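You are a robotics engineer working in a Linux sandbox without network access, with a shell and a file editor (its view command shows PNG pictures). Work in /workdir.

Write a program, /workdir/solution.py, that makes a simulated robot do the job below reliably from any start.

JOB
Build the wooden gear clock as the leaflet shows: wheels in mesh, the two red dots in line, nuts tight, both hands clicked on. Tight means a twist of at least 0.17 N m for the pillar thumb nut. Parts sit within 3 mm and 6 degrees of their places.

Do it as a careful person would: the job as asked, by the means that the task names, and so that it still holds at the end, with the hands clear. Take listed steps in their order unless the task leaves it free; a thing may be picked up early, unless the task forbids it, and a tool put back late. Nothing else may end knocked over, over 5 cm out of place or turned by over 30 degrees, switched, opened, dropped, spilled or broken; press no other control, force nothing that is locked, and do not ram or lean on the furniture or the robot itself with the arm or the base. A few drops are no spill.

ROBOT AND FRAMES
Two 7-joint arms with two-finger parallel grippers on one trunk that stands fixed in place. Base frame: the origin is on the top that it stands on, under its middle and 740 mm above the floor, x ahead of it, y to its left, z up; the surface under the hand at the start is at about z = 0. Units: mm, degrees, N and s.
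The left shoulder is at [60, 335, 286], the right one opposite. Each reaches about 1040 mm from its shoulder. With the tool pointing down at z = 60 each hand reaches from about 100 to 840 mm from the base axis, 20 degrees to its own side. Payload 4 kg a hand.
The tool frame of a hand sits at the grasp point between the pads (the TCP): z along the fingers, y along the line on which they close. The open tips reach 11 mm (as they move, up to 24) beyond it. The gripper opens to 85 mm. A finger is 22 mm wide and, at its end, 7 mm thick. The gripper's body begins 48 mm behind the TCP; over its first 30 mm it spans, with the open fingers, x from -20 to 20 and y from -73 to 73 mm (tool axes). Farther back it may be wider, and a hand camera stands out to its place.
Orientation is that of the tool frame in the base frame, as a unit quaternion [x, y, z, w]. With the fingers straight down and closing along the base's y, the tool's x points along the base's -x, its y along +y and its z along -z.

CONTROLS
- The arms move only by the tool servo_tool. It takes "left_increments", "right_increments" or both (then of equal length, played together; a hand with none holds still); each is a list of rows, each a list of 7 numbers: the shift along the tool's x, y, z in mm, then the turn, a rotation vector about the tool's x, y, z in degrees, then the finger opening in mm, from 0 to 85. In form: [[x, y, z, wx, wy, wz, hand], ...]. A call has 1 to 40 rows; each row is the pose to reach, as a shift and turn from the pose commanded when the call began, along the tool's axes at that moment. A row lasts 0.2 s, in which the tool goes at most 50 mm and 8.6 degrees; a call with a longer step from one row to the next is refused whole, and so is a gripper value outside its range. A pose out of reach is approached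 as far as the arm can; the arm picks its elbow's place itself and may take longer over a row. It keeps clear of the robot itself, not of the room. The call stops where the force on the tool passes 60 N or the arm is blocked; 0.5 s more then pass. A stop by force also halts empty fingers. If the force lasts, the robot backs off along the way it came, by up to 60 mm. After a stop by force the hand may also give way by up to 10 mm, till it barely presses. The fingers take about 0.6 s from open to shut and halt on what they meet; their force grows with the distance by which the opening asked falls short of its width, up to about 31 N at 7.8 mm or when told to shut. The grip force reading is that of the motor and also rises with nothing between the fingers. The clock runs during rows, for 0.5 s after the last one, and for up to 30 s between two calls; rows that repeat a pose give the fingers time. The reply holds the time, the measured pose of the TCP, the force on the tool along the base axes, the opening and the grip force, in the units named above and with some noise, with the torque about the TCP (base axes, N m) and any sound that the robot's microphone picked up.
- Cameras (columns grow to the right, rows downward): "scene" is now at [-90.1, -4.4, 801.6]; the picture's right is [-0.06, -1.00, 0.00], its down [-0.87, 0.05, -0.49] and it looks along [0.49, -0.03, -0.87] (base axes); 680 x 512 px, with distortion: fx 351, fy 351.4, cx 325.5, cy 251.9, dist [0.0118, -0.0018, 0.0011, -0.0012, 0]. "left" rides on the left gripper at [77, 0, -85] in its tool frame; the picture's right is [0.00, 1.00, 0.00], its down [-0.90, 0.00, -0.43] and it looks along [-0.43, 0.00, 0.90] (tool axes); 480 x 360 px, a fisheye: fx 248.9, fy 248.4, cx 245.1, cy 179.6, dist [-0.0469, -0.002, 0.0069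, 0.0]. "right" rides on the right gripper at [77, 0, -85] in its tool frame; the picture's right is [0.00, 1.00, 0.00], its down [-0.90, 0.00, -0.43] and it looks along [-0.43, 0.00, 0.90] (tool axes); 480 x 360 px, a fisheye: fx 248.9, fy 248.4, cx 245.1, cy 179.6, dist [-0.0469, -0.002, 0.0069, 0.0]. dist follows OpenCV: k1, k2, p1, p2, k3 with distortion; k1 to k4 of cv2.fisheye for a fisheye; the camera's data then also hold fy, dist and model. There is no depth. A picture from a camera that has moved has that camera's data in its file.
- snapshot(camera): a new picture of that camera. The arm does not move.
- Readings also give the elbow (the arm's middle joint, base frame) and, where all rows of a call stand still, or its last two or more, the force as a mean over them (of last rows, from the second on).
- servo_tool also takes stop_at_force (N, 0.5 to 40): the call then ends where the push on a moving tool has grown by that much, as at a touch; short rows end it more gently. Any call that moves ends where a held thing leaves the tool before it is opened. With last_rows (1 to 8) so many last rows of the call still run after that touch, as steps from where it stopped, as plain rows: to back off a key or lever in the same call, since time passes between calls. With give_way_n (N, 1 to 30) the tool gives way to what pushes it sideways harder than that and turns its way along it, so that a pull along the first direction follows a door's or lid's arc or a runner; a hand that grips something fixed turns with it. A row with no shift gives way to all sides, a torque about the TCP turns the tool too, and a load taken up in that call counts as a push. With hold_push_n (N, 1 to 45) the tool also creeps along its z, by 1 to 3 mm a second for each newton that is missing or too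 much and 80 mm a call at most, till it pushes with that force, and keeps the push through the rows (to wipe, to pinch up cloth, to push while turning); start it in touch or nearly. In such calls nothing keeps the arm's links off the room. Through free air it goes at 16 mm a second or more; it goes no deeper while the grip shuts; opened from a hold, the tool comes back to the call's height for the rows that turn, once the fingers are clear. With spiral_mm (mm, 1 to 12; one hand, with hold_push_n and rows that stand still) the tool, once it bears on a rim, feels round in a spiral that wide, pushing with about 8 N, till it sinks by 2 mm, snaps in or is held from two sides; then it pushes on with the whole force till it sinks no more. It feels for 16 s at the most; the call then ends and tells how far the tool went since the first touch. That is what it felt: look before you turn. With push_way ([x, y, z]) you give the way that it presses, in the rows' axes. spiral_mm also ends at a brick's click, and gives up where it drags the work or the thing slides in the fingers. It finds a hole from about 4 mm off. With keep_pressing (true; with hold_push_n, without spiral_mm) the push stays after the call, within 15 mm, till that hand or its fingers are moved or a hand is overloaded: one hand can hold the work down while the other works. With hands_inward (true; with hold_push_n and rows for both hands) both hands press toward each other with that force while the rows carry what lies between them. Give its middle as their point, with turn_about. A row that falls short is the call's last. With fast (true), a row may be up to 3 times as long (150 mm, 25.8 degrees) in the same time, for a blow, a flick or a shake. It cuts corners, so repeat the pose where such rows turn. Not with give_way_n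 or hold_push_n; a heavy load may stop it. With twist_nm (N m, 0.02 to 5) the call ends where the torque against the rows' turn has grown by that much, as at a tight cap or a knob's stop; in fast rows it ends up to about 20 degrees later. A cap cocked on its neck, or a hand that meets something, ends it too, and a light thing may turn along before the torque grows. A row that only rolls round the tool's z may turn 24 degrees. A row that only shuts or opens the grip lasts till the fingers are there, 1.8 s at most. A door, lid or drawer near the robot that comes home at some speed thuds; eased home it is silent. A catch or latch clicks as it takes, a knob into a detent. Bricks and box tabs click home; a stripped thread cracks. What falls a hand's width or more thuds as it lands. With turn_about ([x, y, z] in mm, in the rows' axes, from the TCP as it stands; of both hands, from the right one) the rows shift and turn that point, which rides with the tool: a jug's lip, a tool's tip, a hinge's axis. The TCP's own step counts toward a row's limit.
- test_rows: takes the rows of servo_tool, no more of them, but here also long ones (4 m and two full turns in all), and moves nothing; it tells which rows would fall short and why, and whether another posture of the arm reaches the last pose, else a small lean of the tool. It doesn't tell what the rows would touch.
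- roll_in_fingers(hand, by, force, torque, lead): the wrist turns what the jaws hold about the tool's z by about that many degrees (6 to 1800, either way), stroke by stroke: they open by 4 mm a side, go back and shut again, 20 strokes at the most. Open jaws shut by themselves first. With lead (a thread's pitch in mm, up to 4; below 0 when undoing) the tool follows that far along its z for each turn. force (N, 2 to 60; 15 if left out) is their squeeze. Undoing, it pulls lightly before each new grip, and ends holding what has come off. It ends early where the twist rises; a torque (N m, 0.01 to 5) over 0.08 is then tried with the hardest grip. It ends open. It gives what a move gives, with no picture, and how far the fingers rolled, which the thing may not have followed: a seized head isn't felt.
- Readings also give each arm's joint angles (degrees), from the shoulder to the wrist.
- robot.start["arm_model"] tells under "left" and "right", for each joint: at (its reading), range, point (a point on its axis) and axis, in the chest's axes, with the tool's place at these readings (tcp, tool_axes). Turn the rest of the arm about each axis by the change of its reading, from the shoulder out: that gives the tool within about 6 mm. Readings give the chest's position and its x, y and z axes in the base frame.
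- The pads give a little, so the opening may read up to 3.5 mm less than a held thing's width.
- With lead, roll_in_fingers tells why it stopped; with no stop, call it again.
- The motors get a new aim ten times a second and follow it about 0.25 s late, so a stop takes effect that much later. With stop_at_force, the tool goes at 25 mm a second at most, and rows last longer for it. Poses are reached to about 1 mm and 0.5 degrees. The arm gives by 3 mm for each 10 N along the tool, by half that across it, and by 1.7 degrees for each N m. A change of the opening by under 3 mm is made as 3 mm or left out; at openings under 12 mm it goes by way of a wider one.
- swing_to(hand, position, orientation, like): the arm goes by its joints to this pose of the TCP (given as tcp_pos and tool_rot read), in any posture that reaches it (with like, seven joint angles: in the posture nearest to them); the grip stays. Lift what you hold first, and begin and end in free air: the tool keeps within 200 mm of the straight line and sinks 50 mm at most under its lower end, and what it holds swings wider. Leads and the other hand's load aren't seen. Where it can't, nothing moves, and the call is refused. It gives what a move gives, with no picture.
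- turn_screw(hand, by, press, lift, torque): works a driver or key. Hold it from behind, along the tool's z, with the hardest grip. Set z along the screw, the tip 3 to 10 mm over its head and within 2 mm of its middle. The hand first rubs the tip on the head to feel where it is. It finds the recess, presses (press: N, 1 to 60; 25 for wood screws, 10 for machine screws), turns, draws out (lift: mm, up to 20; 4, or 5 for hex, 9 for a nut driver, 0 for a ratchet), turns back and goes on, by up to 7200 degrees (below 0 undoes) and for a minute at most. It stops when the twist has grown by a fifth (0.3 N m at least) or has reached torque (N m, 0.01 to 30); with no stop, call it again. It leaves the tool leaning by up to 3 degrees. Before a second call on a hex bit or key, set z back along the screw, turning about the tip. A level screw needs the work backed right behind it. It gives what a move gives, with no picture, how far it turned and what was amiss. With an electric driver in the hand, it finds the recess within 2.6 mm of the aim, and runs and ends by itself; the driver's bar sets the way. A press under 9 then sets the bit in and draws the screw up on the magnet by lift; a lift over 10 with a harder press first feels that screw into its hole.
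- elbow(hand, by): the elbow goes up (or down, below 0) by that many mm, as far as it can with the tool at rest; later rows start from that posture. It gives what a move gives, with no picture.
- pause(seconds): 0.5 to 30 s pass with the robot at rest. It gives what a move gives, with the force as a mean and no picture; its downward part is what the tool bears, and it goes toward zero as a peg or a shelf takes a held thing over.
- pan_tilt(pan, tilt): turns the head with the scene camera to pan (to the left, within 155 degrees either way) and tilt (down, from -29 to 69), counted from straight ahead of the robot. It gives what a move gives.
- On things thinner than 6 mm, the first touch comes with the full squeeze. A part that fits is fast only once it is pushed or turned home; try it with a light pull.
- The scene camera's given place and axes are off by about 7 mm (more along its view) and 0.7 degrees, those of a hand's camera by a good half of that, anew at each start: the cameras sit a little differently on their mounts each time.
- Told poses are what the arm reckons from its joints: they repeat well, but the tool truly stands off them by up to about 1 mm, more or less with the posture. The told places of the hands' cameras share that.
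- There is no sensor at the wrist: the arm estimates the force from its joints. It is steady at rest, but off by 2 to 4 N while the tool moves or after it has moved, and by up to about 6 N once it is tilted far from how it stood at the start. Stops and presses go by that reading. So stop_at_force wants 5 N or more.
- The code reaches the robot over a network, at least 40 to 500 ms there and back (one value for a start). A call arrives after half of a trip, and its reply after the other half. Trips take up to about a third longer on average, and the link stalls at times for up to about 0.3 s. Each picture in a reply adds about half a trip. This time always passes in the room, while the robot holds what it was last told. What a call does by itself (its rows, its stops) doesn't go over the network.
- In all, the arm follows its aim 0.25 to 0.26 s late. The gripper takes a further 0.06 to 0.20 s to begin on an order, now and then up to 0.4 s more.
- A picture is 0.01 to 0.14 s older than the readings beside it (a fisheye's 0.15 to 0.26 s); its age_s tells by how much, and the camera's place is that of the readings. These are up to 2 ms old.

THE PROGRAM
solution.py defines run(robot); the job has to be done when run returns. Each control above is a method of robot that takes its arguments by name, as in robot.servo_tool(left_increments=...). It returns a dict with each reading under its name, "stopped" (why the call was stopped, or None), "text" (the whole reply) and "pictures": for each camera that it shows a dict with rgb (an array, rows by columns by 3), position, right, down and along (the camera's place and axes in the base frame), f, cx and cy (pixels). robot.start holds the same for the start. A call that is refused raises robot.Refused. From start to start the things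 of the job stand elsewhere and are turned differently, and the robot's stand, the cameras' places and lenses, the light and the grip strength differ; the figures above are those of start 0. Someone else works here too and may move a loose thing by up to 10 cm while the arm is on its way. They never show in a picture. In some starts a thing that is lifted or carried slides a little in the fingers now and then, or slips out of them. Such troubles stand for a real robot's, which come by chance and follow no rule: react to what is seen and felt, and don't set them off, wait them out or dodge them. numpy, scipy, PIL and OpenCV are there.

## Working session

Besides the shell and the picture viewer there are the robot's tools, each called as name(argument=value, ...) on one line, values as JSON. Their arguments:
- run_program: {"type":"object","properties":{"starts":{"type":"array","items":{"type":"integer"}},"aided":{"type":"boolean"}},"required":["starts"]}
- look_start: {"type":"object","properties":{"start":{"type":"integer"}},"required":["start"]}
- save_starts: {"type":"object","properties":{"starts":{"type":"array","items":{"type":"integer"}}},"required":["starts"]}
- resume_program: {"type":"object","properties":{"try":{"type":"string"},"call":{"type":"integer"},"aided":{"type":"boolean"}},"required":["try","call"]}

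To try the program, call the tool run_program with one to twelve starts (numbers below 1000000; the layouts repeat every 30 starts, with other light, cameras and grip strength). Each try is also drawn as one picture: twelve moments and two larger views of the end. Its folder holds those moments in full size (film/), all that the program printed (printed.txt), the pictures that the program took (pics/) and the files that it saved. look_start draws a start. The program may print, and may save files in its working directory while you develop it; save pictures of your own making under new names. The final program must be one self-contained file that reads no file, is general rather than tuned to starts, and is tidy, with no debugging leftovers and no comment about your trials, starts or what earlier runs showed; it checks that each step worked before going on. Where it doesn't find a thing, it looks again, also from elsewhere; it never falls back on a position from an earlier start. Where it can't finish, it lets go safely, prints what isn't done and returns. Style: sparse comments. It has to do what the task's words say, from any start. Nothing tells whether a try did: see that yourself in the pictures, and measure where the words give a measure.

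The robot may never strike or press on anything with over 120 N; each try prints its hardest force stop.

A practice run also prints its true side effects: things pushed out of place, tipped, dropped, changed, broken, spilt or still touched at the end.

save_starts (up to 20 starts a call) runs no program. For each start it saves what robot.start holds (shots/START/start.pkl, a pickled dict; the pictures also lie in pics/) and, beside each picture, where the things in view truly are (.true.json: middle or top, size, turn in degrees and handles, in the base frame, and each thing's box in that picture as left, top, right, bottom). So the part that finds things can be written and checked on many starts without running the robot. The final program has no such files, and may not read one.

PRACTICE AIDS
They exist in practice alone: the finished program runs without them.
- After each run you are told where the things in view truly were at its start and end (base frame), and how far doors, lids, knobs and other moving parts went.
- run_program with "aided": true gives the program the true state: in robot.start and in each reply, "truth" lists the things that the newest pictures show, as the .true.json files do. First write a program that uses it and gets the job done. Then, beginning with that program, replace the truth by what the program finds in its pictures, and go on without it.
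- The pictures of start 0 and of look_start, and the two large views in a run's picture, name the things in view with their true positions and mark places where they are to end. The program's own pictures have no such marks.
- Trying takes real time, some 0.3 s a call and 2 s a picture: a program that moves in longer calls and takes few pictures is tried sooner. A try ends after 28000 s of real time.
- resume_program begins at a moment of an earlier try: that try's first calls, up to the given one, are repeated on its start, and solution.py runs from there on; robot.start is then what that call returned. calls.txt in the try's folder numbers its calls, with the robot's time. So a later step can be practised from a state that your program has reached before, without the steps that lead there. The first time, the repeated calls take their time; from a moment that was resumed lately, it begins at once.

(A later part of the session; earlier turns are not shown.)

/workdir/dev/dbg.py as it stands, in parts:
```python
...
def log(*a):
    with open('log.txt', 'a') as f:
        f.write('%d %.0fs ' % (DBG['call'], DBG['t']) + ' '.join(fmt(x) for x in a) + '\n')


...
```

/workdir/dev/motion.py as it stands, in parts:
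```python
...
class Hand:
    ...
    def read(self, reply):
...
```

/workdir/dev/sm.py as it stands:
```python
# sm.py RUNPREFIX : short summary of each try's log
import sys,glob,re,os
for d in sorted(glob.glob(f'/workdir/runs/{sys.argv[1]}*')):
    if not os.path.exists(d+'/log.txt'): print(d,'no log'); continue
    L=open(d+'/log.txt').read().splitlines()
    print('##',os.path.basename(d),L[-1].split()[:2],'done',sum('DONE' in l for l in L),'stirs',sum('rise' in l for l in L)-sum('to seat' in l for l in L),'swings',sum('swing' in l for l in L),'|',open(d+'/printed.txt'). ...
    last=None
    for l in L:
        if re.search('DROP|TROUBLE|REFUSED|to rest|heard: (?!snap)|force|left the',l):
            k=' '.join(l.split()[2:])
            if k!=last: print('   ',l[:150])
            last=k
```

run_program(starts=[45,80,78,55,83,91,64,68,93,70,77,73], aided=true)

```text
start 45: the program ran to its end; ended at 2058 s after 1300 calls; force stops 0; side effects: none; picture: runs/031_start45/film.png
truly, at the start (base frame, mm): walnut back plate middle [260.0, 85.0, 35.0], turned -84.0 degrees; brass arbor pin middle [177.0, 254.0, 14.0], turned -39.0 degrees; cannon pinion middle [355.0, 295.0, 44.0], turned -83.0 degrees; minute wheel middle [230.0, 391.0, 30.0], turned -83.0 degrees; hour wheel middle [352.0, 406.0, 38.0], turned -83.0 degrees; chapter ring middle [353.0, -175.0, 23.0], turned -90.0 degrees; ring pillar middle [198.0, -75.0, 27.0], turned -90.0 degrees; ring pillar middle [198.0, -155.0, 27.0], turned -90.0 degrees; ring pillar middle [198.0, -235.0, 27.0], turned -90.0 degrees; pillar thumb nut middle [198.0, -115.0, 21.0], turned -90.0 degrees; pillar thumb nut middle [198.0, -195.0, 21.0], turned -90.0 degrees; pillar thumb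 nut middle [214.0, -350.0, 6.0], turned -69.0 degrees; short black pointer middle [338.0, -149.0, 23.0], turned -90.0 degrees; long black pointer middle [354.0, -201.0, 23.0], turned -90.0 degrees; gear clock leaflet middle [575.0, 107.0, 133.0], turned -91.0 degrees; chapter ring board middle [313.0, -175.0, 12.0], turned -90.0 degrees
truly, at the end (base frame, mm): walnut back plate middle [258.0, 84.0, 35.0], turned -88.0 degrees; brass arbor pin middle [215.0, 125.0, 41.0], turned 5.0 degrees; cannon pinion middle [259.0, 84.0, 59.0], turned -93.0 degrees; minute wheel middle [215.0, 125.0, 43.0], turned -117.0 degrees; hour wheel middle [259.0, 85.0, 60.0], turned -92.0 degrees; chapter ring middle [258.0, 84.0, 58.0], turned -88.0 degrees; ring pillar middle [280.0, 174.0, 43.0], turned -93.0 degrees; ring pillar middle [169.0, 58.0, 43.0], turned -94.0 degrees; ring pillar middle [326.0, 20.0, 43.0], turned -97.0 degrees; pillar thumb nut middle [326.0, 21.0, 66.0], turned -102.0 degrees; pillar thumb nut middle [170.0, 58.0, 66.0], turned -74.0 degrees; pillar thumb nut middle [280.0, 174.0, 66.0], turned -78.0 degrees; short black pointer middle [268.0, 99.0, 74.0], turned -34.0 degrees; long black pointer middle [276.0, 56.0, 82.0], turned -148.0 degrees; wheel rack middle [297.0, 354.0, 13.0], turned -83.0 degrees
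The clock is built.

start 80: the program ran to its end; ended at 1049 s after 713 calls; force stops 0; side effects: none; picture: runs/031_start80/film.png
truly, at the start (base frame, mm): walnut back plate middle [334.0, 44.0, 35.0], turned -85.0 degrees; brass arbor pin middle [264.0, 269.0, 19.0], turned -178.0 degrees; cannon pinion middle [399.0, 231.0, 44.0], turned -90.0 degrees; minute wheel middle [287.0, 340.0, 30.0], turned -90.0 degrees; hour wheel middle [409.0, 341.0, 38.0], turned -90.0 degrees; chapter ring middle [391.0, -230.0, 23.0], turned -93.0 degrees; ring pillar middle [242.0, -122.0, 27.0], turned -93.0 degrees; ring pillar middle [238.0, -202.0, 27.0], turned -93.0 degrees; ring pillar middle [232.0, -299.0, 24.0], turned -24.0 degrees; pillar thumb nut middle [240.0, -162.0, 21.0], turned -93.0 degrees; pillar thumb nut middle [235.0, -241.0, 21.0], turned -93.0 degrees; pillar thumb nut middle [150.0, -329.0, 6.0], turned 36.0 degrees; short black pointer middle [378.0, -203.0, 23.0], turned -93.0 degrees; long black pointer middle [391.0, -256.0, 23.0], turned -93.0 degrees; gear clock leaflet middle [617.0, 124.0, 133.0], turned -90.0 degrees; wheel rack middle [349.0, 295.0, 13.0], turned -90.0 degrees
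truly, at the end (base frame, mm): walnut back plate middle [334.0, 44.0, 35.0], turned -85.0 degrees; brass arbor pin middle [289.0, 83.0, 41.0], turned -5.0 degrees; cannon pinion middle [335.0, 44.0, 59.0], turned -79.0 degrees; minute wheel middle [283.0, 39.0, 83.0], turned -125.0 degrees; hour wheel middle [409.0, 341.0, 38.0], turned -90.0 degrees; chapter ring middle [391.0, -230.0, 23.0], turned -93.0 degrees; ring pillar middle [242.0, -122.0, 27.0], turned -93.0 degrees; ring pillar middle [238.0, -202.0, 27.0], turned -93.0 degrees; ring pillar middle [232.0, -299.0, 24.0], turned -24.0 degrees; pillar thumb nut middle [240.0, -162.0, 21.0], turned -93.0 degrees; pillar thumb nut middle [235.0, -241.0, 21.0], turned -93.0 degrees; pillar thumb nut middle [150.0, -329.0, 6.0], turned 36.0 degrees; short black pointer middle [378.0, -203.0, 23.0], turned -93.0 degrees; long black pointer middle [391.0, -256.0, 23.0], turned -93.0 degrees; wheel rack middle [349.0, 295.0, 13.0], turned -90.0 degrees; green cloth middle [232.0, 679.0, 17.0], its own corners [[191.0, 794.0, 1.0], [220.0, 702.0, 1.0], [348.0, 583.0, 1.0], [167.0, 642.0, 1.0]], 25% lying open
Stopped. minute wheel: it is not to be seen.
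Not fitted: minute wheel, hour wheel, ring pillar, ring pillar, ring pillar, chapter ring, thumb nut, thumb nut, thumb nut, short hand, long hand.

start 78: the program ran to its end; ended at 2236 s after 1122 calls; force stops 0; side effects: none; picture: runs/031_start78/film.png
truly, at the start (base frame, mm): walnut back plate middle [265.0, -64.0, 35.0], turned -91.0 degrees; brass arbor pin middle [294.0, 110.0, 30.0], turned -78.0 degrees; cannon pinion middle [342.0, 120.0, 44.0], turned -88.0 degrees; minute wheel middle [227.0, 226.0, 30.0], turned -88.0 degrees; hour wheel middle [349.0, 230.0, 38.0], turned -88.0 degrees; chapter ring middle [341.0, -325.0, 23.0], turned -89.0 degrees; ring pillar middle [184.0, -228.0, 27.0], turned -89.0 degrees; ring pillar middle [186.0, -308.0, 27.0], turned -89.0 degrees; ring pillar middle [188.0, -388.0, 27.0], turned -89.0 degrees; pillar thumb nut middle [185.0, -268.0, 21.0], turned -89.0 degrees; pillar thumb nut middle [172.0, -353.0, 19.0], turned -120.0 degrees; pillar thumb nut middle [135.0, -497.0, 6.0], turned -172.0 degrees; short black pointer middle [326.0, -299.0, 23.0], turned -89.0 degrees; long black pointer middle [343.0, -351.0, 23.0], turned -89.0 degrees; gear clock leaflet middle [568.0, -155.0, 133.0], turned -91.0 degrees; chapter ring board middle [301.0, -326.0, 12.0], turned -89.0 degrees
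truly, at the end (base frame, mm): walnut back plate middle [258.0, -70.0, 35.0], turned -98.0 degrees; brass arbor pin middle [222.0, -22.0, 41.0], turned -83.0 degrees; cannon pinion middle [258.0, -70.0, 59.0], turned -79.0 degrees; minute wheel middle [222.0, -22.0, 43.0], turned -111.0 degrees; hour wheel middle [259.0, -70.0, 60.0], turned -94.0 degrees; chapter ring middle [259.0, -69.0, 58.0], turned -98.0 degrees; ring pillar middle [166.0, -81.0, 43.0], turned 159.0 degrees; ring pillar middle [315.0, -143.0, 43.0], turned -88.0 degrees; pillar thumb nut middle [167.0, -81.0, 66.0], turned -99.0 degrees; pillar thumb nut middle [294.0, 16.0, 66.0], turned -146.0 degrees; pillar thumb nut middle [314.0, -143.0, 66.0], turned -162.0 degrees; short black pointer middle [270.0, -57.0, 74.0], turned -41.0 degrees; long black pointer middle [271.0, -101.0, 82.0], turned -158.0 degrees; chapter ring board middle [302.0, -327.0, 12.0], turned -89.0 degrees; green cloth middle [182.0, 579.0, 17.0], its own corners [[141.0, 694.0, 1.0], [170.0, 602.0, 1.0], [298.0, 483.0, 1.0], [117.0, 542.0, 1.0]], 25% lying open
The clock is built.

start 55: the program ran to its end; ended at 386 s after 201 calls; force stops 0; side effects: none; picture: runs/031_start55/film.png
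truly, at the start (base frame, mm): walnut back plate middle [216.0, -90.0, 35.0], turned 92.0 degrees; brass arbor pin middle [227.0, 146.0, 30.0], turned -23.0 degrees; cannon pinion middle [342.0, 106.0, 44.0], turned -95.0 degrees; minute wheel middle [241.0, 226.0, 30.0], turned -95.0 degrees; hour wheel middle [363.0, 215.0, 38.0], turned -95.0 degrees; chapter ring middle [353.0, -375.0, 23.0], turned -90.0 degrees; ring pillar middle [198.0, -275.0, 27.0], turned -90.0 degrees; ring pillar middle [198.0, -355.0, 27.0], turned -90.0 degrees; ring pillar middle [198.0, -435.0, 27.0], turned -90.0 degrees; pillar thumb nut middle [198.0, -315.0, 21.0], turned -90.0 degrees; pillar thumb nut middle [198.0, -395.0, 21.0], turned -90.0 degrees; pillar thumb nut middle [146.0, -440.0, 6.0], turned -36.0 degrees; short black pointer middle [338.0, -349.0, 23.0], turned -90.0 degrees; long black pointer middle [354.0, -401.0, 23.0], turned -90.0 degrees; gear clock leaflet middle [572.0, -140.0, 133.0], turned -91.0 degrees; chapter ring board middle [313.0, -375.0, 12.0], turned -90.0 degrees
truly, at the end (base frame, mm): walnut back plate middle [216.0, -90.0, 35.0], turned 92.0 degrees; brass arbor pin middle [227.0, 146.0, 30.0], turned -23.0 degrees; cannon pinion middle [174.0, -20.0, 43.0], turned -98.0 degrees; minute wheel middle [241.0, 226.0, 30.0], turned -95.0 degrees; hour wheel middle [363.0, 215.0, 38.0], turned -95.0 degrees; chapter ring middle [353.0, -375.0, 23.0], turned -90.0 degrees; ring pillar middle [198.0, -275.0, 27.0], turned -90.0 degrees; ring pillar middle [198.0, -355.0, 27.0], turned -90.0 degrees; ring pillar middle [198.0, -435.0, 27.0], turned -90.0 degrees; pillar thumb nut middle [198.0, -315.0, 21.0], turned -90.0 degrees; pillar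 thumb nut middle [198.0, -395.0, 21.0], turned -90.0 degrees; pillar thumb nut middle [146.0, -440.0, 6.0], turned -36.0 degrees; short black pointer middle [338.0, -349.0, 23.0], turned -90.0 degrees; long black pointer middle [354.0, -401.0, 23.0], turned -90.0 degrees; chapter ring board middle [313.0, -375.0, 12.0], turned -90.0 degrees; green cloth middle [182.0, 529.0, 17.0], its own corners [[141.0, 644.0, 1.0], [170.0, 552.0, 1.0], [298.0, 433.0, 1.0], [117.0, 492.0, 1.0]], 25% lying open
Stopped. cannon pinion: the right hand cannot get at it.
Not fitted: cannon pinion, arbor pin, minute wheel, hour wheel, ring pillar, ring pillar, ring pillar, chapter ring, thumb nut, thumb nut, thumb nut, short hand, long hand.

start 83: the program ran to its end; ended at 2009 s after 1322 calls; force stops 0; side effects: none; picture: runs/031_start83/film.png
truly, at the start (base frame, mm): walnut back plate middle [234.0, -11.0, 35.0], turned -92.0 degrees; brass arbor pin middle [219.0, 174.0, 32.0], turned -94.0 degrees; cannon pinion middle [344.0, 175.0, 44.0], turned -94.0 degrees; minute wheel middle [240.0, 293.0, 30.0], turned -94.0 degrees; hour wheel middle [362.0, 284.0, 38.0], turned -94.0 degrees; chapter ring middle [330.0, -287.0, 23.0], turned -95.0 degrees; ring pillar middle [185.0, -173.0, 27.0], turned -95.0 degrees; ring pillar middle [206.0, -262.0, 24.0], turned -91.0 degrees; ring pillar middle [170.0, -332.0, 27.0], turned -95.0 degrees; pillar thumb nut middle [181.0, -213.0, 21.0], turned -95.0 degrees; pillar thumb nut middle [174.0, -293.0, 21.0], turned -95.0 degrees; pillar thumb nut middle [123.0, -403.0, 6.0], turned -62.0 degrees; short black pointer middle [318.0, -259.0, 23.0], turned -95.0 degrees; long black pointer middle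 [329.0, -313.0, 23.0], turned -95.0 degrees; gear clock leaflet middle [577.0, 13.0, 133.0], turned -91.0 degrees; chapter ring board middle [290.0, -283.0, 12.0], turned -95.0 degrees
truly, at the end (base frame, mm): walnut back plate middle [232.0, -14.0, 35.0], turned -97.0 degrees; cannon pinion middle [231.0, -14.0, 59.0], turned -108.0 degrees; minute wheel middle [194.0, 33.0, 43.0], turned -113.0 degrees; hour wheel middle [231.0, -15.0, 60.0], turned -106.0 degrees; chapter ring middle [232.0, -15.0, 58.0], turned -97.0 degrees; ring pillar middle [140.0, -27.0, 43.0], turned -75.0 degrees; ring pillar middle [288.0, -87.0, 43.0], turned -103.0 degrees; pillar thumb nut middle [289.0, -87.0, 66.0], turned -108.0 degrees; pillar thumb nut middle [266.0, 71.0, 66.0], turned -112.0 degrees; pillar thumb nut middle [140.0, -27.0, 66.0], turned -74.0 degrees; short black pointer middle [243.0, -2.0, 74.0], turned -45.0 degrees; long black pointer middle [244.0, -45.0, 82.0], turned -157.0 degrees; chapter ring board middle [290.0, -283.0, 12.0], turned -95.0 degrees; green cloth middle [182.0, 629.0, 17.0], its own corners [[141.0, 744.0, 1.0], [170.0, 652.0, 1.0], [298.0, 533.0, 1.0], [117.0, 592.0, 1.0]], 25% lying open; wheel rack middle [299.0, 243.0, 13.0], turned -94.0 degrees
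The clock is built.

start 91: the program ran to its end; ended at 3557 s after 1760 calls; force stops 0; side effects: none; picture: runs/031_start91/film.png
truly, at the start (base frame, mm): walnut back plate middle [319.0, -16.0, 35.0], turned -95.0 degrees; brass arbor pin middle [245.0, 248.0, 30.0], turned -62.0 degrees; cannon pinion middle [389.0, 191.0, 44.0], turned -98.0 degrees; minute wheel middle [294.0, 317.0, 30.0], turned -98.0 degrees; hour wheel middle [415.0, 299.0, 38.0], turned -98.0 degrees; chapter ring middle [403.0, -275.0, 23.0], turned -90.0 degrees; ring pillar middle [248.0, -175.0, 27.0], turned -90.0 degrees; ring pillar middle [248.0, -255.0, 27.0], turned -90.0 degrees; ring pillar middle [248.0, -335.0, 27.0], turned -90.0 degrees; pillar thumb nut middle [248.0, -215.0, 21.0], turned -90.0 degrees; pillar thumb nut middle [248.0, -295.0, 21.0], turned -90.0 degrees; pillar thumb nut middle [221.0, -409.0, 10.0], turned 176.0 degrees; short black pointer middle [388.0, -249.0, 23.0], turned -90.0 degrees; long black pointer middle [404.0, -301.0, 23.0], turned -90.0 degrees; gear clock leaflet middle [626.0, 5.0, 133.0], turned -88.0 degrees; chapter ring board middle [363.0, -275.0, 12.0], turned -90.0 degrees
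truly, at the end (base frame, mm): walnut back plate middle [326.0, -8.0, 35.0], turned -105.0 degrees; brass arbor pin middle [297.0, 44.0, 41.0], turned -71.0 degrees; cannon pinion middle [326.0, -8.0, 59.0], turned -112.0 degrees; minute wheel middle [297.0, 44.0, 43.0], turned -99.0 degrees; hour wheel middle [327.0, -8.0, 60.0], turned -107.0 degrees; chapter ring middle [326.0, -8.0, 58.0], turned -105.0 degrees; ring pillar middle [372.0, -88.0, 43.0], turned -99.0 degrees; ring pillar middle [233.0, -7.0, 43.0], turned -40.0 degrees; pillar thumb nut middle [372.0, -88.0, 66.0], turned -107.0 degrees; pillar thumb nut middle [373.0, 72.0, 66.0], turned 99.0 degrees; pillar thumb nut middle [234.0, -7.0, 66.0], turned 38.0 degrees; short black pointer middle [314.0, -15.0, 78.0], turned -50.0 degrees; long black pointer middle [404.0, -301.0, 23.0], turned -90.0 degrees; green cloth middle [232.0, 629.0, 17.0], its own corners [[191.0, 744.0, 1.0], [220.0, 652.0, 1.0], [348.0, 533.0, 1.0], [167.0, 592.0, 1.0]], 25% lying open; chapter ring board middle [363.0, -275.0, 12.0], turned -90.0 degrees; wheel rack middle [349.0, 263.0, 13.0], turned -98.0 degrees
Stopped. short hand: it is not to be seen.
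Not fitted: short hand, long hand.

start 64: the program ran to its end; ended at 1037 s after 732 calls; force stops 0; side effects: none; picture: runs/031_start64/film.png
truly, at the start (base frame, mm): walnut back plate middle [269.0, -46.0, 35.0], turned -96.0 degrees; brass arbor pin middle [268.0, 116.0, 19.0], turned -56.0 degrees; cannon pinion middle [344.0, 141.0, 44.0], turned -90.0 degrees; minute wheel middle [231.0, 250.0, 30.0], turned -90.0 degrees; hour wheel middle [353.0, 251.0, 38.0], turned -90.0 degrees; chapter ring middle [336.0, -323.0, 23.0], turned -90.0 degrees; ring pillar middle [180.0, -224.0, 27.0], turned -90.0 degrees; ring pillar middle [181.0, -304.0, 27.0], turned -90.0 degrees; ring pillar middle [182.0, -384.0, 27.0], turned -90.0 degrees; pillar thumb nut middle [181.0, -264.0, 21.0], turned -90.0 degrees; pillar thumb nut middle [181.0, -344.0, 21.0], turned -90.0 degrees; pillar thumb nut middle [179.0, -482.0, 6.0], turned -108.0 degrees; short black pointer middle [321.0, -297.0, 23.0], turned -90.0 degrees; long black pointer middle [338.0, -349.0, 23.0], turned -90.0 degrees; gear clock leaflet middle [568.0, -62.0, 133.0], turned -92.0 degrees; chapter ring board middle [296.0, -323.0, 12.0], turned -90.0 degrees
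truly, at the end (base frame, mm): walnut back plate middle [269.0, -46.0, 35.0], turned -96.0 degrees; brass arbor pin middle [232.0, 1.0, 41.0], turned -171.0 degrees; cannon pinion middle [269.0, -46.0, 59.0], turned -83.0 degrees; minute wheel middle [275.0, 6.0, 78.0], turned -113.0 degrees; hour wheel middle [353.0, 251.0, 38.0], turned -90.0 degrees; chapter ring middle [336.0, -323.0, 23.0], turned -90.0 degrees; ring pillar middle [180.0, -224.0, 27.0], turned -90.0 degrees; ring pillar middle [181.0, -304.0, 27.0], turned -90.0 degrees; ring pillar middle [182.0, -384.0, 27.0], turned -90.0 degrees; pillar thumb nut middle [181.0, -264.0, 21.0], turned -90.0 degrees; pillar thumb nut middle [181.0, -344.0, 21.0], turned -90.0 degrees; pillar thumb nut middle [179.0, -482.0, 6.0], turned -108.0 degrees; short black pointer middle [321.0, -297.0, 23.0], turned -90.0 degrees; long black pointer middle [338.0, -349.0, 23.0], turned -90.0 degrees; chapter ring board middle [296.0, -323.0, 12.0], turned -90.0 degrees; green cloth middle [182.0, 579.0, 17.0], its own corners [[141.0, 694.0, 1.0], [170.0, 602.0, 1.0], [298.0, 483.0, 1.0], [117.0, 542.0, 1.0]], 25% lying open
Stopped. minute wheel: it is not to be seen.
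Not fitted: minute wheel, hour wheel, ring pillar, ring pillar, ring pillar, chapter ring, thumb nut, thumb nut, thumb nut, short hand, long hand.

start 68: the program ran to its end; ended at 1154 s after 741 calls; force stops 0; side effects: none; picture: runs/031_start68/film.png
truly, at the start (base frame, mm): walnut back plate middle [238.0, -51.0, 35.0], turned -98.0 degrees; brass arbor pin middle [215.0, 130.0, 32.0], turned -91.0 degrees; cannon pinion middle [340.0, 138.0, 44.0], turned -91.0 degrees; minute wheel middle [230.0, 250.0, 30.0], turned -91.0 degrees; hour wheel middle [352.0, 248.0, 38.0], turned -91.0 degrees; chapter ring middle [353.0, -325.0, 23.0], turned -90.0 degrees; ring pillar middle [198.0, -225.0, 27.0], turned -90.0 degrees; ring pillar middle [225.0, -283.0, 24.0], turned -178.0 degrees; ring pillar middle [174.0, -391.0, 24.0], turned -94.0 degrees; pillar thumb nut middle [208.0, -406.0, 18.0], turned 179.0 degrees; pillar thumb nut middle [198.0, -345.0, 21.0], turned -90.0 degrees; pillar thumb nut middle [242.0, -457.0, 6.0], turned -22.0 degrees; short black pointer middle [338.0, -299.0, 23.0], turned -90.0 degrees; long black pointer middle [354.0, -351.0, 23.0], turned -90.0 degrees; gear clock leaflet middle [577.0, -64.0, 133.0], turned -91.0 degrees; chapter ring board middle [313.0, -325.0, 12.0], turned -90.0 degrees
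truly, at the end (base frame, mm): walnut back plate middle [238.0, -50.0, 35.0], turned -97.0 degrees; cannon pinion middle [238.0, -50.0, 59.0], turned -83.0 degrees; minute wheel middle [202.0, -3.0, 43.0], turned -111.0 degrees; hour wheel middle [238.0, -50.0, 60.0], turned -107.0 degrees; chapter ring middle [353.0, -325.0, 23.0], turned -90.0 degrees; ring pillar middle [273.0, 35.0, 43.0], turned -170.0 degrees; ring pillar middle [295.0, -123.0, 43.0], turned -161.0 degrees; ring pillar middle [232.0, -189.0, 8.0], turned -120.0 degrees; pillar thumb nut middle [208.0, -406.0, 18.0], turned 179.0 degrees; pillar thumb nut middle [198.0, -345.0, 21.0], turned -90.0 degrees; pillar thumb nut middle [242.0, -457.0, 6.0], turned -22.0 degrees; short black pointer middle [338.0, -299.0, 23.0], turned -90.0 degrees; long black pointer middle [354.0, -351.0, 23.0], turned -90.0 degrees; chapter ring board middle [313.0, -325.0, 12.0], turned -90.0 degrees; green cloth middle [182.0, 579.0, 17.0], its own corners [[141.0, 694.0, 1.0], [170.0, 602.0, 1.0], [298.0, 483.0, 1.0], [117.0, 542.0, 1.0]], 25% lying open; wheel rack middle [292.0, 204.0, 13.0], turned -91.0 degrees
Stopped. ring pillar: the fingers came down on something.
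Not fitted: ring pillar, chapter ring, thumb nut, thumb nut, thumb nut, short hand, long hand.

start 93: the program ran to its end; ended at 1004 s after 699 calls; force stops 0; side effects: none; picture: runs/031_start93/film.png
truly, at the start (base frame, mm): walnut back plate middle [303.0, -15.0, 35.0], turned -89.0 degrees; brass arbor pin middle [362.0, 169.0, 30.0], turned -173.0 degrees; cannon pinion middle [402.0, 168.0, 44.0], turned -90.0 degrees; minute wheel middle [291.0, 279.0, 30.0], turned -90.0 degrees; hour wheel middle [413.0, 278.0, 38.0], turned -90.0 degrees; chapter ring middle [403.0, -275.0, 23.0], turned -90.0 degrees; ring pillar middle [248.0, -175.0, 27.0], turned -90.0 degrees; ring pillar middle [229.0, -253.0, 24.0], turned 38.0 degrees; ring pillar middle [233.0, -335.0, 25.0], turned 1.0 degrees; pillar thumb nut middle [248.0, -215.0, 21.0], turned -90.0 degrees; pillar thumb nut middle [272.0, -298.0, 18.0], turned -14.0 degrees; pillar thumb nut middle [240.0, -429.0, 6.0], turned -166.0 degrees; short black pointer middle [388.0, -249.0, 23.0], turned -90.0 degrees; long black pointer middle [404.0, -301.0, 23.0], turned -90.0 degrees; chapter ring board middle [363.0, -275.0, 12.0], turned -90.0 degrees; gear clock leaflet middle [623.0, -27.0, 133.0], turned -90.0 degrees
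truly, at the end (base frame, mm): walnut back plate middle [305.0, -17.0, 35.0], turned -89.0 degrees; brass arbor pin middle [262.0, 24.0, 41.0], turned -173.0 degrees; cannon pinion middle [305.0, -17.0, 59.0], turned -90.0 degrees; minute wheel middle [262.0, 24.0, 43.0], turned -96.0 degrees; hour wheel middle [305.0, -17.0, 60.0], turned -88.0 degrees; chapter ring middle [403.0, -275.0, 23.0], turned -90.0 degrees; ring pillar middle [373.0, -81.0, 43.0], turned -104.0 degrees; ring pillar middle [373.0, -81.0, 67.0], turned 84.0 degrees; ring pillar middle [233.0, -335.0, 25.0], turned 1.0 degrees; pillar thumb nut middle [248.0, -215.0, 21.0], turned -90.0 degrees; pillar thumb nut middle [272.0, -298.0, 18.0], turned -14.0 degrees; pillar thumb nut middle [240.0, -429.0, 6.0], turned -166.0 degrees; short black pointer middle [388.0, -249.0, 23.0], turned -90.0 degrees; long black pointer middle [404.0, -301.0, 23.0], turned -90.0 degrees; green cloth middle [232.0, 629.0, 17.0], its own corners [[191.0, 744.0, 1.0], [220.0, 652.0, 1.0], [348.0, 533.0, 1.0], [167.0, 592.0, 1.0]], 25% lying open; chapter ring board middle [363.0, -275.0, 12.0], turned -90.0 degrees
Stopped. ring pillar: it has not gone home.
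Not fitted: ring pillar, ring pillar, ring pillar, chapter ring, thumb nut, thumb nut, thumb nut, short hand, long hand.

start 70: the program ran to its end; ended at 2006 s after 991 calls; force stops 0; side effects: none; picture: runs/031_start70/film.png
truly, at the start (base frame, mm): walnut back plate middle [333.0, -10.0, 35.0], turned -90.0 degrees; brass arbor pin middle [337.0, 157.0, 30.0], turned -4.0 degrees; cannon pinion middle [393.0, 180.0, 44.0], turned -90.0 degrees; minute wheel middle [281.0, 290.0, 30.0], turned -90.0 degrees; hour wheel middle [403.0, 290.0, 38.0], turned -90.0 degrees; chapter ring middle [403.0, -275.0, 23.0], turned -90.0 degrees; ring pillar middle [248.0, -175.0, 27.0], turned -90.0 degrees; ring pillar middle [248.0, -255.0, 27.0], turned -90.0 degrees; ring pillar middle [248.0, -335.0, 27.0], turned -90.0 degrees; pillar thumb nut middle [248.0, -215.0, 21.0], turned -90.0 degrees; pillar thumb nut middle [248.0, -295.0, 21.0], turned -90.0 degrees; pillar thumb nut middle [169.0, -366.0, 6.0], turned 123.0 degrees; short black pointer middle [388.0, -249.0, 23.0], turned -90.0 degrees; long black pointer middle [404.0, -301.0, 23.0], turned -90.0 degrees; gear clock leaflet middle [621.0, 36.0, 133.0], turned -89.0 degrees; chapter ring board middle [363.0, -275.0, 12.0], turned -90.0 degrees
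truly, at the end (base frame, mm): walnut back plate middle [332.0, -17.0, 35.0], turned -95.0 degrees; brass arbor pin middle [294.0, 29.0, 41.0], turned -10.0 degrees; cannon pinion middle [332.0, -17.0, 59.0], turned -85.0 degrees; minute wheel middle [294.0, 29.0, 43.0], turned -94.0 degrees; hour wheel middle [333.0, -17.0, 60.0], turned -96.0 degrees; chapter ring middle [332.0, -17.0, 58.0], turned -95.0 degrees; ring pillar middle [241.0, -33.0, 43.0], turned -94.0 degrees; ring pillar middle [391.0, -88.0, 43.0], turned -116.0 degrees; ring pillar middle [364.0, 70.0, 43.0], turned -105.0 degrees; pillar thumb nut middle [391.0, -88.0, 66.0], turned -109.0 degrees; pillar thumb nut middle [241.0, -32.0, 66.0], turned -105.0 degrees; pillar thumb nut middle [364.0, 70.0, 66.0], turned 113.0 degrees; short black pointer middle [344.0, -4.0, 74.0], turned -41.0 degrees; long black pointer middle [346.0, -47.0, 82.0], turned -155.0 degrees; green cloth middle [232.0, 629.0, 17.0], its own corners [[191.0, 744.0, 1.0], [220.0, 652.0, 1.0], [348.0, 533.0, 1.0], [167.0, 592.0, 1.0]], 25% lying open; chapter ring board middle [363.0, -274.0, 12.0], turned -90.0 degrees
The clock is built.

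start 77: the program ran to its end; ended at 1269 s after 691 calls; force stops 0; side effects: none; picture: runs/031_start77/film.png
truly, at the start (base frame, mm): walnut back plate middle [289.0, 89.0, 35.0], turned -3.0 degrees; brass arbor pin middle [241.0, 273.0, 30.0], turned -154.0 degrees; cannon pinion middle [405.0, 295.0, 44.0], turned -84.0 degrees; minute wheel middle [283.0, 393.0, 30.0], turned -84.0 degrees; hour wheel middle [404.0, 405.0, 38.0], turned -84.0 degrees; chapter ring middle [394.0, -167.0, 23.0], turned -90.0 degrees; ring pillar middle [266.0, -74.0, 24.0], turned 86.0 degrees; ring pillar middle [239.0, -146.0, 27.0], turned -90.0 degrees; ring pillar middle [266.0, -227.0, 24.0], turned 166.0 degrees; pillar thumb nut middle [240.0, -106.0, 21.0], turned -90.0 degrees; pillar thumb nut middle [218.0, -191.0, 18.0], turned 19.0 degrees; pillar thumb nut middle [179.0, -257.0, 6.0], turned -68.0 degrees; short black pointer middle [380.0, -141.0, 23.0], turned -90.0 degrees; long black pointer middle [395.0, -193.0, 23.0], turned -90.0 degrees; wheel rack middle [349.0, 355.0, 13.0], turned -84.0 degrees; gear clock leaflet middle [631.0, 126.0, 133.0], turned -92.0 degrees
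truly, at the end (base frame, mm): walnut back plate middle [287.0, 87.0, 35.0], turned -3.0 degrees; brass arbor pin middle [268.0, 231.0, 14.0], turned -135.0 degrees; cannon pinion middle [287.0, 87.0, 59.0], turned -92.0 degrees; minute wheel middle [283.0, 393.0, 30.0], turned -84.0 degrees; hour wheel middle [404.0, 405.0, 38.0], turned -84.0 degrees; chapter ring middle [394.0, -167.0, 23.0], turned -90.0 degrees; ring pillar middle [266.0, -74.0, 24.0], turned 86.0 degrees; ring pillar middle [239.0, -146.0, 27.0], turned -90.0 degrees; ring pillar middle [266.0, -227.0, 24.0], turned 166.0 degrees; pillar thumb nut middle [240.0, -106.0, 21.0], turned -90.0 degrees; pillar thumb nut middle [218.0, -191.0, 18.0], turned 19.0 degrees; pillar thumb nut middle [179.0, -257.0, 6.0], turned -68.0 degrees; short black pointer middle [380.0, -141.0, 23.0], turned -90.0 degrees; long black pointer middle [395.0, -193.0, 23.0], turned -90.0 degrees; wheel rack middle [349.0, 355.0, 13.0], turned -84.0 degrees; green cloth middle [232.0, 729.0, 17.0], its own corners [[191.0, 844.0, 1.0], [220.0, 752.0, 1.0], [348.0, 633.0, 1.0], [167.0, 692.0, 1.0]], 25% lying open
Stopped. arbor pin: the fingers came down on something.
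Not fitted: arbor pin, minute wheel, hour wheel, ring pillar, ring pillar, ring pillar, chapter ring, thumb nut, thumb nut, thumb nut, short hand, long hand.

start 73: the program ran to its end; ended at 1942 s after 1376 calls; force stops 0; side effects: none; picture: runs/031_start73/film.png
truly, at the start (base frame, mm): walnut back plate middle [283.0, 40.0, 35.0], turned -90.0 degrees; brass arbor pin middle [266.0, 216.0, 30.0], turned -106.0 degrees; cannon pinion middle [357.0, 223.0, 44.0], turned -90.0 degrees; minute wheel middle [245.0, 332.0, 30.0], turned -90.0 degrees; hour wheel middle [367.0, 333.0, 38.0], turned -90.0 degrees; chapter ring middle [353.0, -225.0, 23.0], turned -90.0 degrees; ring pillar middle [198.0, -125.0, 27.0], turned -90.0 degrees; ring pillar middle [198.0, -205.0, 27.0], turned -90.0 degrees; ring pillar middle [176.0, -304.0, 24.0], turned 123.0 degrees; pillar thumb nut middle [198.0, -165.0, 21.0], turned -90.0 degrees; pillar thumb nut middle [198.0, -245.0, 21.0], turned -90.0 degrees; pillar thumb nut middle [142.0, -358.0, 6.0], turned -96.0 degrees; short black pointer middle [338.0, -199.0, 23.0], turned -90.0 degrees; long black pointer middle [354.0, -251.0, 23.0], turned -90.0 degrees; gear clock leaflet middle [577.0, 47.0, 133.0], turned -88.0 degrees; chapter ring board middle [313.0, -225.0, 12.0], turned -90.0 degrees
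truly, at the end (base frame, mm): walnut back plate middle [286.0, 41.0, 35.0], turned -91.0 degrees; brass arbor pin middle [244.0, 84.0, 41.0], turned -117.0 degrees; cannon pinion middle [286.0, 41.0, 59.0], turned -96.0 degrees; minute wheel middle [244.0, 84.0, 43.0], turned -74.0 degrees; hour wheel middle [285.0, 42.0, 60.0], turned -96.0 degrees; chapter ring middle [286.0, 41.0, 58.0], turned -91.0 degrees; ring pillar middle [311.0, 130.0, 43.0], turned -90.0 degrees; ring pillar middle [350.0, -25.0, 43.0], turned -91.0 degrees; ring pillar middle [196.0, 18.0, 43.0], turned 128.0 degrees; pillar thumb nut middle [311.0, 130.0, 66.0], turned -113.0 degrees; pillar thumb nut middle [351.0, -25.0, 66.0], turned -98.0 degrees; pillar thumb nut middle [196.0, 18.0, 66.0], turned -175.0 degrees; short black pointer middle [296.0, 55.0, 74.0], turned -39.0 degrees; long black pointer middle [303.0, 13.0, 82.0], turned -149.0 degrees; wheel rack middle [307.0, 287.0, 13.0], turned -90.0 degrees; chapter ring board middle [313.0, -225.0, 12.0], turned -90.0 degrees
The clock is built.
```

```bash
cd /workdir/dev; python3 sm.py 031 | cut -c1-135 | awk '/^##/{n=0} {n++; if(n<=14) print}'
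```

```text
## 031_start45 ['1297', '2053s'] done 13 stirs 19 swings 4 | The clock is built.
    140 190s TROUBLE arbor pin the left hand cannot get at it
    153 203s grip right 175.4 [168.4 253.0 29.8] -175.5 5.00 0.00 9.30 to rest T101
    181 237s grip right 79.2 [336.6 89.8 57.4] -83.9 -50.0 0.00 9.30 to rest T0
    276 334s    DROP minute wheel 1 [214.0 121.8 126.4]
    278 337s TROUBLE minute wheel it slipped out of the fingers
    481 564s    DROP ring pillar 1 [198.0 -155.1 52.1]
    483 570s TROUBLE ring pillar it slipped out of the fingers
    786 1214s    DROP thumb nut 7 [240.6 4.57 127.8]
    788 1219s TROUBLE thumb nut it slipped out of the fingers
    844 1277s TROUBLE thumb nut it has not gone home
    865 1307s grip left 181.2 [163.2 46.6 89.4] 56.0 24.0 0.00 21.2 to rest T90
    882 1334s TROUBLE thumb nut it cannot be seated as it lies in the fingers
    905 1377s grip right 181.1 [168.2 66.2 88.6] -86.5 24.0 0.00 21.2 to rest T90
## 031_start55 ['198', '379s'] done 0 stirs -1 swings 2 | ion, arbor pin, minute wheel, hour wheel, ring pillar, ring pillar, ring pill
    105 204s    DROP cannon pinion 7 [222.5 -25.5 147.9]
    106 209s TROUBLE cannon pinion it slipped out of the fingers
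    126 248s TROUBLE cannon pinion the right hand cannot get at it
    138 271s TROUBLE cannon pinion the left hand cannot get at it
    150 293s TROUBLE cannon pinion the right hand cannot get at it
    162 315s TROUBLE cannon pinion the left hand cannot get at it
    174 336s TROUBLE cannon pinion the right hand cannot get at it
    186 358s TROUBLE cannon pinion the left hand cannot get at it
    198 379s TROUBLE cannon pinion the right hand cannot get at it
## 031_start64 ['729', '1026s'] done 2 stirs 1 swings 3 | en. Not fitted: minute wheel, hour wheel, ring pillar, ring pillar, ring pill
    175 293s grip left 75.5 [290.0 114.5 39.1] -3.23 -45.0 0.00 9.30 to rest T0
    201 330s TROUBLE arbor pin it cannot be seated as it lies in the fingers
    274 417s    DROP minute wheel 1 [286.7 1.92 135.0]
    275 420s TROUBLE minute wheel it slipped out of the fingers
    425 614s TROUBLE minute wheel it is not to be seen
## 031_start68 ['738', '1147s'] done 6 stirs 6 swings 7 | opped. ring pillar: the fingers came down on something. Not fitted: ring pill
    186 303s    DROP minute wheel 10 [284.0 -4.85 135.8]
    187 309s TROUBLE minute wheel it slipped out of the fingers
    212 343s grip left 22.0 [285.2 -19.5 82.9] 103.3 8.00 -0.23 29 to rest T0
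    304 475s    DROP hour wheel 7 [266.0 57.6 135.7]
    305 480s TROUBLE hour wheel it slipped out of the fingers
    384 612s    DROP ring pillar 3 [294.5 -125.1 132.8]
    385 617s TROUBLE ring pillar it slipped out of the fingers
    472 724s    DROP ring pillar 7 [230.8 -204.6 130.9]
    472 728s    ! servo_tool heard: thud
    473 730s TROUBLE ring pillar it slipped out of the fingers
    533 814s grip right 74.7 [248.9 -198.6 27.4] -29.7 -45.0 0.00 17.2 to rest T0
    543 833s TROUBLE ring pillar the fingers came down on something
    562 860s grip left 88.4 [246.1 -197.3 28.7] -31.4 -30.0 0.00 17.2 to rest T0
## 031_start70 ['988', '2000s'] done 13 stirs 21 swings 3 | The clock is built.
    239 378s    DROP hour wheel 2 [349.2 5.01 135.4]
    240 383s TROUBLE hour wheel it slipped out of the fingers
    267 446s grip right 36.0 [363.5 19.7 91.0] 27.9 -16.0 -17.3 24 to rest T0
    489 784s    DROP chapter ring 3 [430.9 -320.7 122.0]
    491 790s TROUBLE chapter ring it slipped out of the fingers
## 031_start73 ['1372', '1936s'] done 13 stirs 16 swings 3 | The clock is built.
    150 218s    DROP arbor pin 1 [265.1 216.1 116.4]
    152 223s TROUBLE arbor pin it slipped out of the fingers
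    444 558s    DROP chapter ring 1 [418.1 -159.6 104.8]
    446 563s TROUBLE chapter ring it slipped out of the fingers
    824 1253s TROUBLE thumb nut the left hand cannot get at it
    1038 1317s grip right 194.4 [148.8 -355.6 28.2] -165.0 40.0 0.00 21.2 to rest T0
    1186 1650s    DROP short hand 3 [285.9 40.4 124.2]
    1188 1655s TROUBLE short hand it slipped out of the fingers
    1309 1848s    DROP long hand 1 [319.8 -251.0 108.4]
    1311 1852s TROUBLE long hand it slipped out of the fingers
## 031_start77 ['688', '1264s'] done 1 stirs 3 swings 3 | ted: arbor pin, minute wheel, hour wheel, ring pillar, ring pillar, ring pill
    116 198s    DROP cannon pinion 2 [288.9 91.0 128.0]
    118 202s TROUBLE cannon pinion it slipped out of the fingers
    336 643s TROUBLE cannon pinion it is not to be seen
    488 906s    DROP arbor pin 2 [240.6 272.3 138.9]
    488 910s    ! servo_tool heard: thud
    489 911s TROUBLE arbor pin it slipped out of the fingers
    506 936s grip left 191.9 [276.7 218.8 29.4] 133.4 5.00 0.00 9.30 to rest T101
    516 956s TROUBLE arbor pin the fingers came down on something
    535 986s grip right 174.2 [274.2 220.9 29.9] -48.6 0.00 0.00 9.30 to rest T101
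    545 1004s TROUBLE arbor pin the fingers came down on something
    564 1036s grip left 231.0 [275.5 219.9 30.0] 132.1 5.00 0.00 9.30 to rest T101
    574 1062s TROUBLE arbor pin the fingers came down on something
    593 1096s grip right 224.5 [275.3 219.2 30.1] -49.0 -5.00 0.00 9.30 to rest T101
## 031_start78 ['1119', '2231s'] done 13 stirs 17 swings 3 | The clock is built.
    108 198s    ! servo_tool stopped in row 3 (left hand): the held thing left the tool; the commanded pose is now the measured one
    109 199s TROUBLE cannon pinion it slipped out of the fingers
    267 408s    DROP hour wheel 9 [325.9 -40.6 135.2]
    268 414s TROUBLE hour wheel it slipped out of the fingers
    419 651s grip right 175.5 [188.6 -310.8 49.1] -37.5 -32.0 0.00 17.2 to rest T0
    430 668s    ! servo_tool heard: thud | stopped in row 11 (right hand): the held thing left the tool; the commanded pose is now the 
    431 670s TROUBLE ring pillar it slipped out of the fingers
    544 830s    ! servo_tool stopped in row 5 (right hand): the held thing left the tool; the commanded pose is now the measured one
    545 832s TROUBLE thumb nut it slipped out of the fingers
    959 1908s    DROP short hand 1 [259.4 -69.5 114.9]
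    961 1913s TROUBLE short hand it slipped out of the fingers
    1061 2121s    ! servo_tool stopped in row 1 (right hand): the held thing left the tool; the commanded pose is now the measured one
    1063 2125s TROUBLE long hand the fingers did not close on it
## 031_start80 ['710', '1038s'] done 2 stirs 1 swings 6 | en. Not fitted: minute wheel, hour wheel, ring pillar, ring pillar, ring pill
    127 212s grip left 211.2 [263.8 259.2 41.8] 90.4 15.0 0.00 18 to rest T101
    159 258s grip left 86.5 [413.2 47.5 57.5] 276.5 -50.0 0.00 9.30 to rest T0
    246 368s    DROP minute wheel 1 [286.6 33.3 134.7]
    247 372s TROUBLE minute wheel it slipped out of the fingers
    410 608s TROUBLE minute wheel it is not to be seen
## 031_start83 ['1319', '2004s'] done 13 stirs 12 swings 5 | The clock is built.
    241 341s    DROP hour wheel 1 [234.2 -10.3 124.0]
    243 346s TROUBLE hour wheel it slipped out of the fingers
    273 381s    ! servo_tool stopped in row 6 (right hand): the held thing left the tool; the commanded pose is now the measured one
    274 382s TROUBLE ring pillar it slipped out of the fingers
    405 500s    ! servo_tool stopped in row 3 (right hand): the held thing left the tool; the commanded pose is now the measured one
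    406 501s TROUBLE ring pillar it slipped out of the fingers
    472 587s grip left 67.3 [208.7 -206.1 38.9] 181.2 -40.0 0.00 17.2 to rest T0
    899 1351s TROUBLE thumb nut the left hand cannot get at it
    1019 1407s grip right 180.1 [125.5 -404.3 28.2] -202.5 32.0 0.00 21.2 to rest T0
    1176 1796s    DROP short hand 3 [285.7 -231.1 123.7]
    1176 1798s    ! servo_tool heard: thud
    1178 1800s TROUBLE short hand it slipped out of the fingers
    1259 1903s    DROP long hand 5 [261.7 -192.7 125.9]
## 031_start91 ['1757', '3540s'] done 11 stirs 20 swings 12 | Stopped. short hand: it is not to be seen. Not fitted: short hand, long h
    139 244s    DROP arbor pin 1 [244.7 248.1 56.0]
    141 250s TROUBLE arbor pin it slipped out of the fingers
    212 339s    DROP minute wheel 4 [294.3 316.5 70.4]
    214 345s TROUBLE minute wheel it slipped out of the fingers
    292 450s    ! servo_tool stopped in row 4 (left hand): the held thing left the tool; the commanded pose is now the measured one
    293 451s TROUBLE hour wheel it slipped out of the fingers
    433 660s TROUBLE ring pillar it has not gone home
    510 759s    DROP chapter ring 6 [270.0 -150.0 122.0]
    512 766s TROUBLE chapter ring it slipped out of the fingers
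    570 864s TROUBLE chapter ring it has not gone home
    799 1421s TROUBLE thumb nut it does not go onto its seat
    926 1756s grip right 71.1 [219.2 -426.6 28.3] -93.7 -30.0 0.00 21.2 to rest T0
    1074 2141s    DROP short hand 2 [309.5 -21.1 124.4]
## 031_start93 ['697', '987s'] done 4 stirs 38 swings 3 | pillar: it has not gone home. Not fitted: ring pillar, ring pillar, ring pill
    270 390s    DROP ring pillar 3 [370.3 -79.5 105.3]
    272 396s TROUBLE ring pillar it slipped out of the fingers
    322 470s TROUBLE ring pillar it has not gone home
```

```bash
cd /workdir; cat > dev/t30.py <<'E'
import glob,re
for d in sorted(glob.glob('/workdir/runs/0[23]*')):
    try: L=open(d+'/log.txt').read().splitlines()
    except: continue
    closed=None
    for i,l in enumerate(L):
        if ' closed ' in l: closed=l.split()[:2]
        if ' grip ' in l[:20]: g=re.findall(r'\[(.*?)\]',l)[0]
        if ('left the tool' in l or ' slid ' in l) and closed:
            nxt=next((m for m in L[i:] if 'TROUBLE' in m),'')
            ins=next((m for m in L[i:] if 'inspected' in m or 'seated?' in m),'')
            row=re.findall(r'row (\d+)',l)
            print(d[-11:],'+%d calls +%ds'%(int(l.split()[0])-int(closed[0]),int(l.split()[1][:-1])-int(closed[1][:-1])),'row',row,' '.join(nxt.split()[3:5]),'slid' if 'slid' in l else '', 'from',g,'->',(re.findall(r'\[(.*?)\] (\S+)',ins) or [''])[0], re.findall(r'ERR.*',ins))
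E
python3 dev/t30.py | cut -c1-190
```

```text
020_start35 +8 calls +9s row [] ring pillar slid from 264.7 -379.4 44.6 -> ('297.5 20.4 31.0', '0.00') ['ERR[0.50 -0.60 -0.00] T0']
020_start35 +18 calls +25s row [] ring pillar slid from 264.7 -379.4 44.6 -> ('297.5 20.4 31.0', '0.00') ['ERR[0.50 -0.60 -0.00] T0']
022_start80 +6 calls +6s row ['7'] hour wheel  from 408.0 343.5 55.5 -> ('378.9 238.2 17.2', '3.93') ['ERR[0.80 2.60 -2.40] T9 S-10.4']
022_start80 +2 calls +2s row [] hour wheel slid from 376.4 238.9 53.5 -> ('410.7 73.7 30.1', '0.00') ['ERR[0.70 1.70 -1.40] T0 S-10.2']
022_start80 +12 calls +17s row [] hour wheel slid from 376.4 238.9 53.5 -> ('410.7 73.7 30.1', '0.00') ['ERR[0.70 1.70 -1.40] T0 S-10.2']
022_start80 +8 calls +9s row [] ring pillar slid from 232.5 -299.4 45.8 -> ('408.6 74.9 29.9', '0.00') ['ERR[-0.40 0.90 -1.10] T0']
022_start80 +8 calls +9s row [] ring pillar slid from 232.5 -299.4 45.8 -> ('408.6 74.9 29.9', '0.00') ['ERR[-0.40 0.90 -1.10] T0']
022_start80 +18 calls +25s row [] ring pillar slid from 232.5 -299.4 45.8 -> ('408.6 74.9 29.9', '0.00') ['ERR[-0.40 0.90 -1.10] T0']
030_start31 +3 calls +3s row ['5'] ring pillar  from 248.1 -175.3 47.2 -> ('247.8 -335.5 14.9', '0.00') ['ERR[-0.20 -0.50 -0.10] T0']
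030_start31 +6 calls +5s row ['4'] chapter ring  from 313.8 -300.4 39.6 -> ('398.3 -278.7 20.1', '0.00') ['ERR[0.30 -0.70 0.10] T0 S0.3']
030_start34 +3 calls +3s row ['5'] minute wheel  from 229.7 249.5 55.9 -> ('229.9 249.3 20.3', '0.00') ['ERR[-1.10 -0.70 0.40] T0 S-2.9']
030_start34 +3 calls +3s row ['6'] thumb nut  from 179.1 -481.0 28.3 -> ('179.0 -481.4 -0.01', '0.00') ['ERR[-0.00 0.60 -0.50] T0']
030_start53 +2 calls +2s row [] minute wheel slid from 239.1 289.3 55.7 -> ('311.5 -2.86 31.6', '0.00') ['ERR[-0.50 -1.90 0.70] T0 S-3.0']
030_start53 +12 calls +17s row [] minute wheel slid from 239.1 289.3 55.7 -> ('311.5 -2.86 31.6', '0.00') ['ERR[-0.50 -1.90 0.70] T0 S-3.0']
030_start53 +2 calls +1s row [] hour wheel slid from 361.1 280.6 56.2 -> ('312.1 -2.15 31.7', '0.00') ['ERR[-0.90 -2.20 0.20] T0 S-10.4']
030_start53 +12 calls +16s row [] hour wheel slid from 361.1 280.6 56.2 -> ('312.1 -2.15 31.7', '0.00') ['ERR[-0.90 -2.20 0.20] T0 S-10.4']
030_start53 +12 calls +12s row [] ring pillar slid from 183.7 -173.2 47.8 -> ('312.4 -1.00 29.8', '0.00') ['ERR[-0.60 -0.00 -1.20] T0']
030_start53 +12 calls +12s row [] ring pillar slid from 183.7 -173.2 47.8 -> ('312.4 -1.00 29.8', '0.00') ['ERR[-0.60 -0.00 -1.20] T0']
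030_start53 +22 calls +27s row [] ring pillar slid from 183.7 -173.2 47.8 -> ('312.4 -1.00 29.8', '0.00') ['ERR[-0.60 -0.00 -1.20] T0']
030_start53 +13 calls +14s row ['2'] short hand  from 298.8 -257.1 45.9 -> ('0.35 -0.38 4.36', '0.00') ['ERR[-2.20 4.40 9.70] T50 S24.2']
030_start55 +12 calls +17s row [] ring pillar slid from 198.1 -276.4 45.5 -> ('139.6 -113.9 29.5', '0.00') ['ERR[-0.40 0.10 -1.50] T0']
030_start55 +12 calls +17s row [] ring pillar slid from 198.1 -276.4 45.5 -> ('139.6 -113.9 29.5', '0.00') ['ERR[-0.40 0.10 -1.50] T0']
030_start55 +22 calls +35s row [] ring pillar slid from 198.1 -276.4 45.5 -> ('139.6 -113.9 29.5', '0.00') ['ERR[-0.40 0.10 -1.50] T0']
030_start63 +3 calls +3s row ['5'] short hand  from 371.9 -247.9 44.9 -> ('369.0 -247.9 18.4', '0.00') ['ERR[-1.30 0.40 -1.60] T0 S0.0']
030_start80 +6 calls +5s row ['1'] arbor pin  from 264.0 273.1 40.4 -> ('269.1 266.8 24.2', '100.1') ['ERR[-0.80 1.10 2.10] T99']
031_start78 +9 calls +11s row ['3'] cannon pinion  from 342.6 119.5 65.2 -> ('255.7 -31.4 30.1', '0.00') ['ERR[0.70 -0.40 -0.90] T0 S14.9']
031_start78 +6 calls +8s row ['11'] ring pillar  from 188.6 -310.8 49.1 -> ('400.6 -79.0 0.86', '0.00') []
031_start78 +3 calls +4s row ['5'] thumb nut  from 184.9 -269.0 45.3 -> ('134.5 -496.7 1.68', '0.00') ['ERR[-0.50 0.30 1.20] T0']
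031_start78 +45 calls +73s row ['1'] long hand  from 310.3 -351.3 47.1 -> ('310.4 -352.7 22.1', '0.00') ['ERR[0.40 0.30 2.10] T0 S-0.0']
031_start83 +6 calls +6s row ['6'] ring pillar  from 205.4 -263.0 45.1 -> ('170.0 -333.0 17.3', '0.00') ['ERR[0.00 -1.00 2.30] T0']
031_start83 +6 calls +5s row ['3'] ring pillar  from 184.6 -173.9 47.1 -> ('184.4 -172.8 14.8', '0.00') ['ERR[0.40 0.20 -0.20] T0']
031_start91 +6 calls +7s row ['4'] hour wheel  from 414.9 298.9 54.8 -> ('414.8 298.6 19.1', '0.00') ['ERR[-0.20 0.60 -1.40] T0 S-9.9']
```

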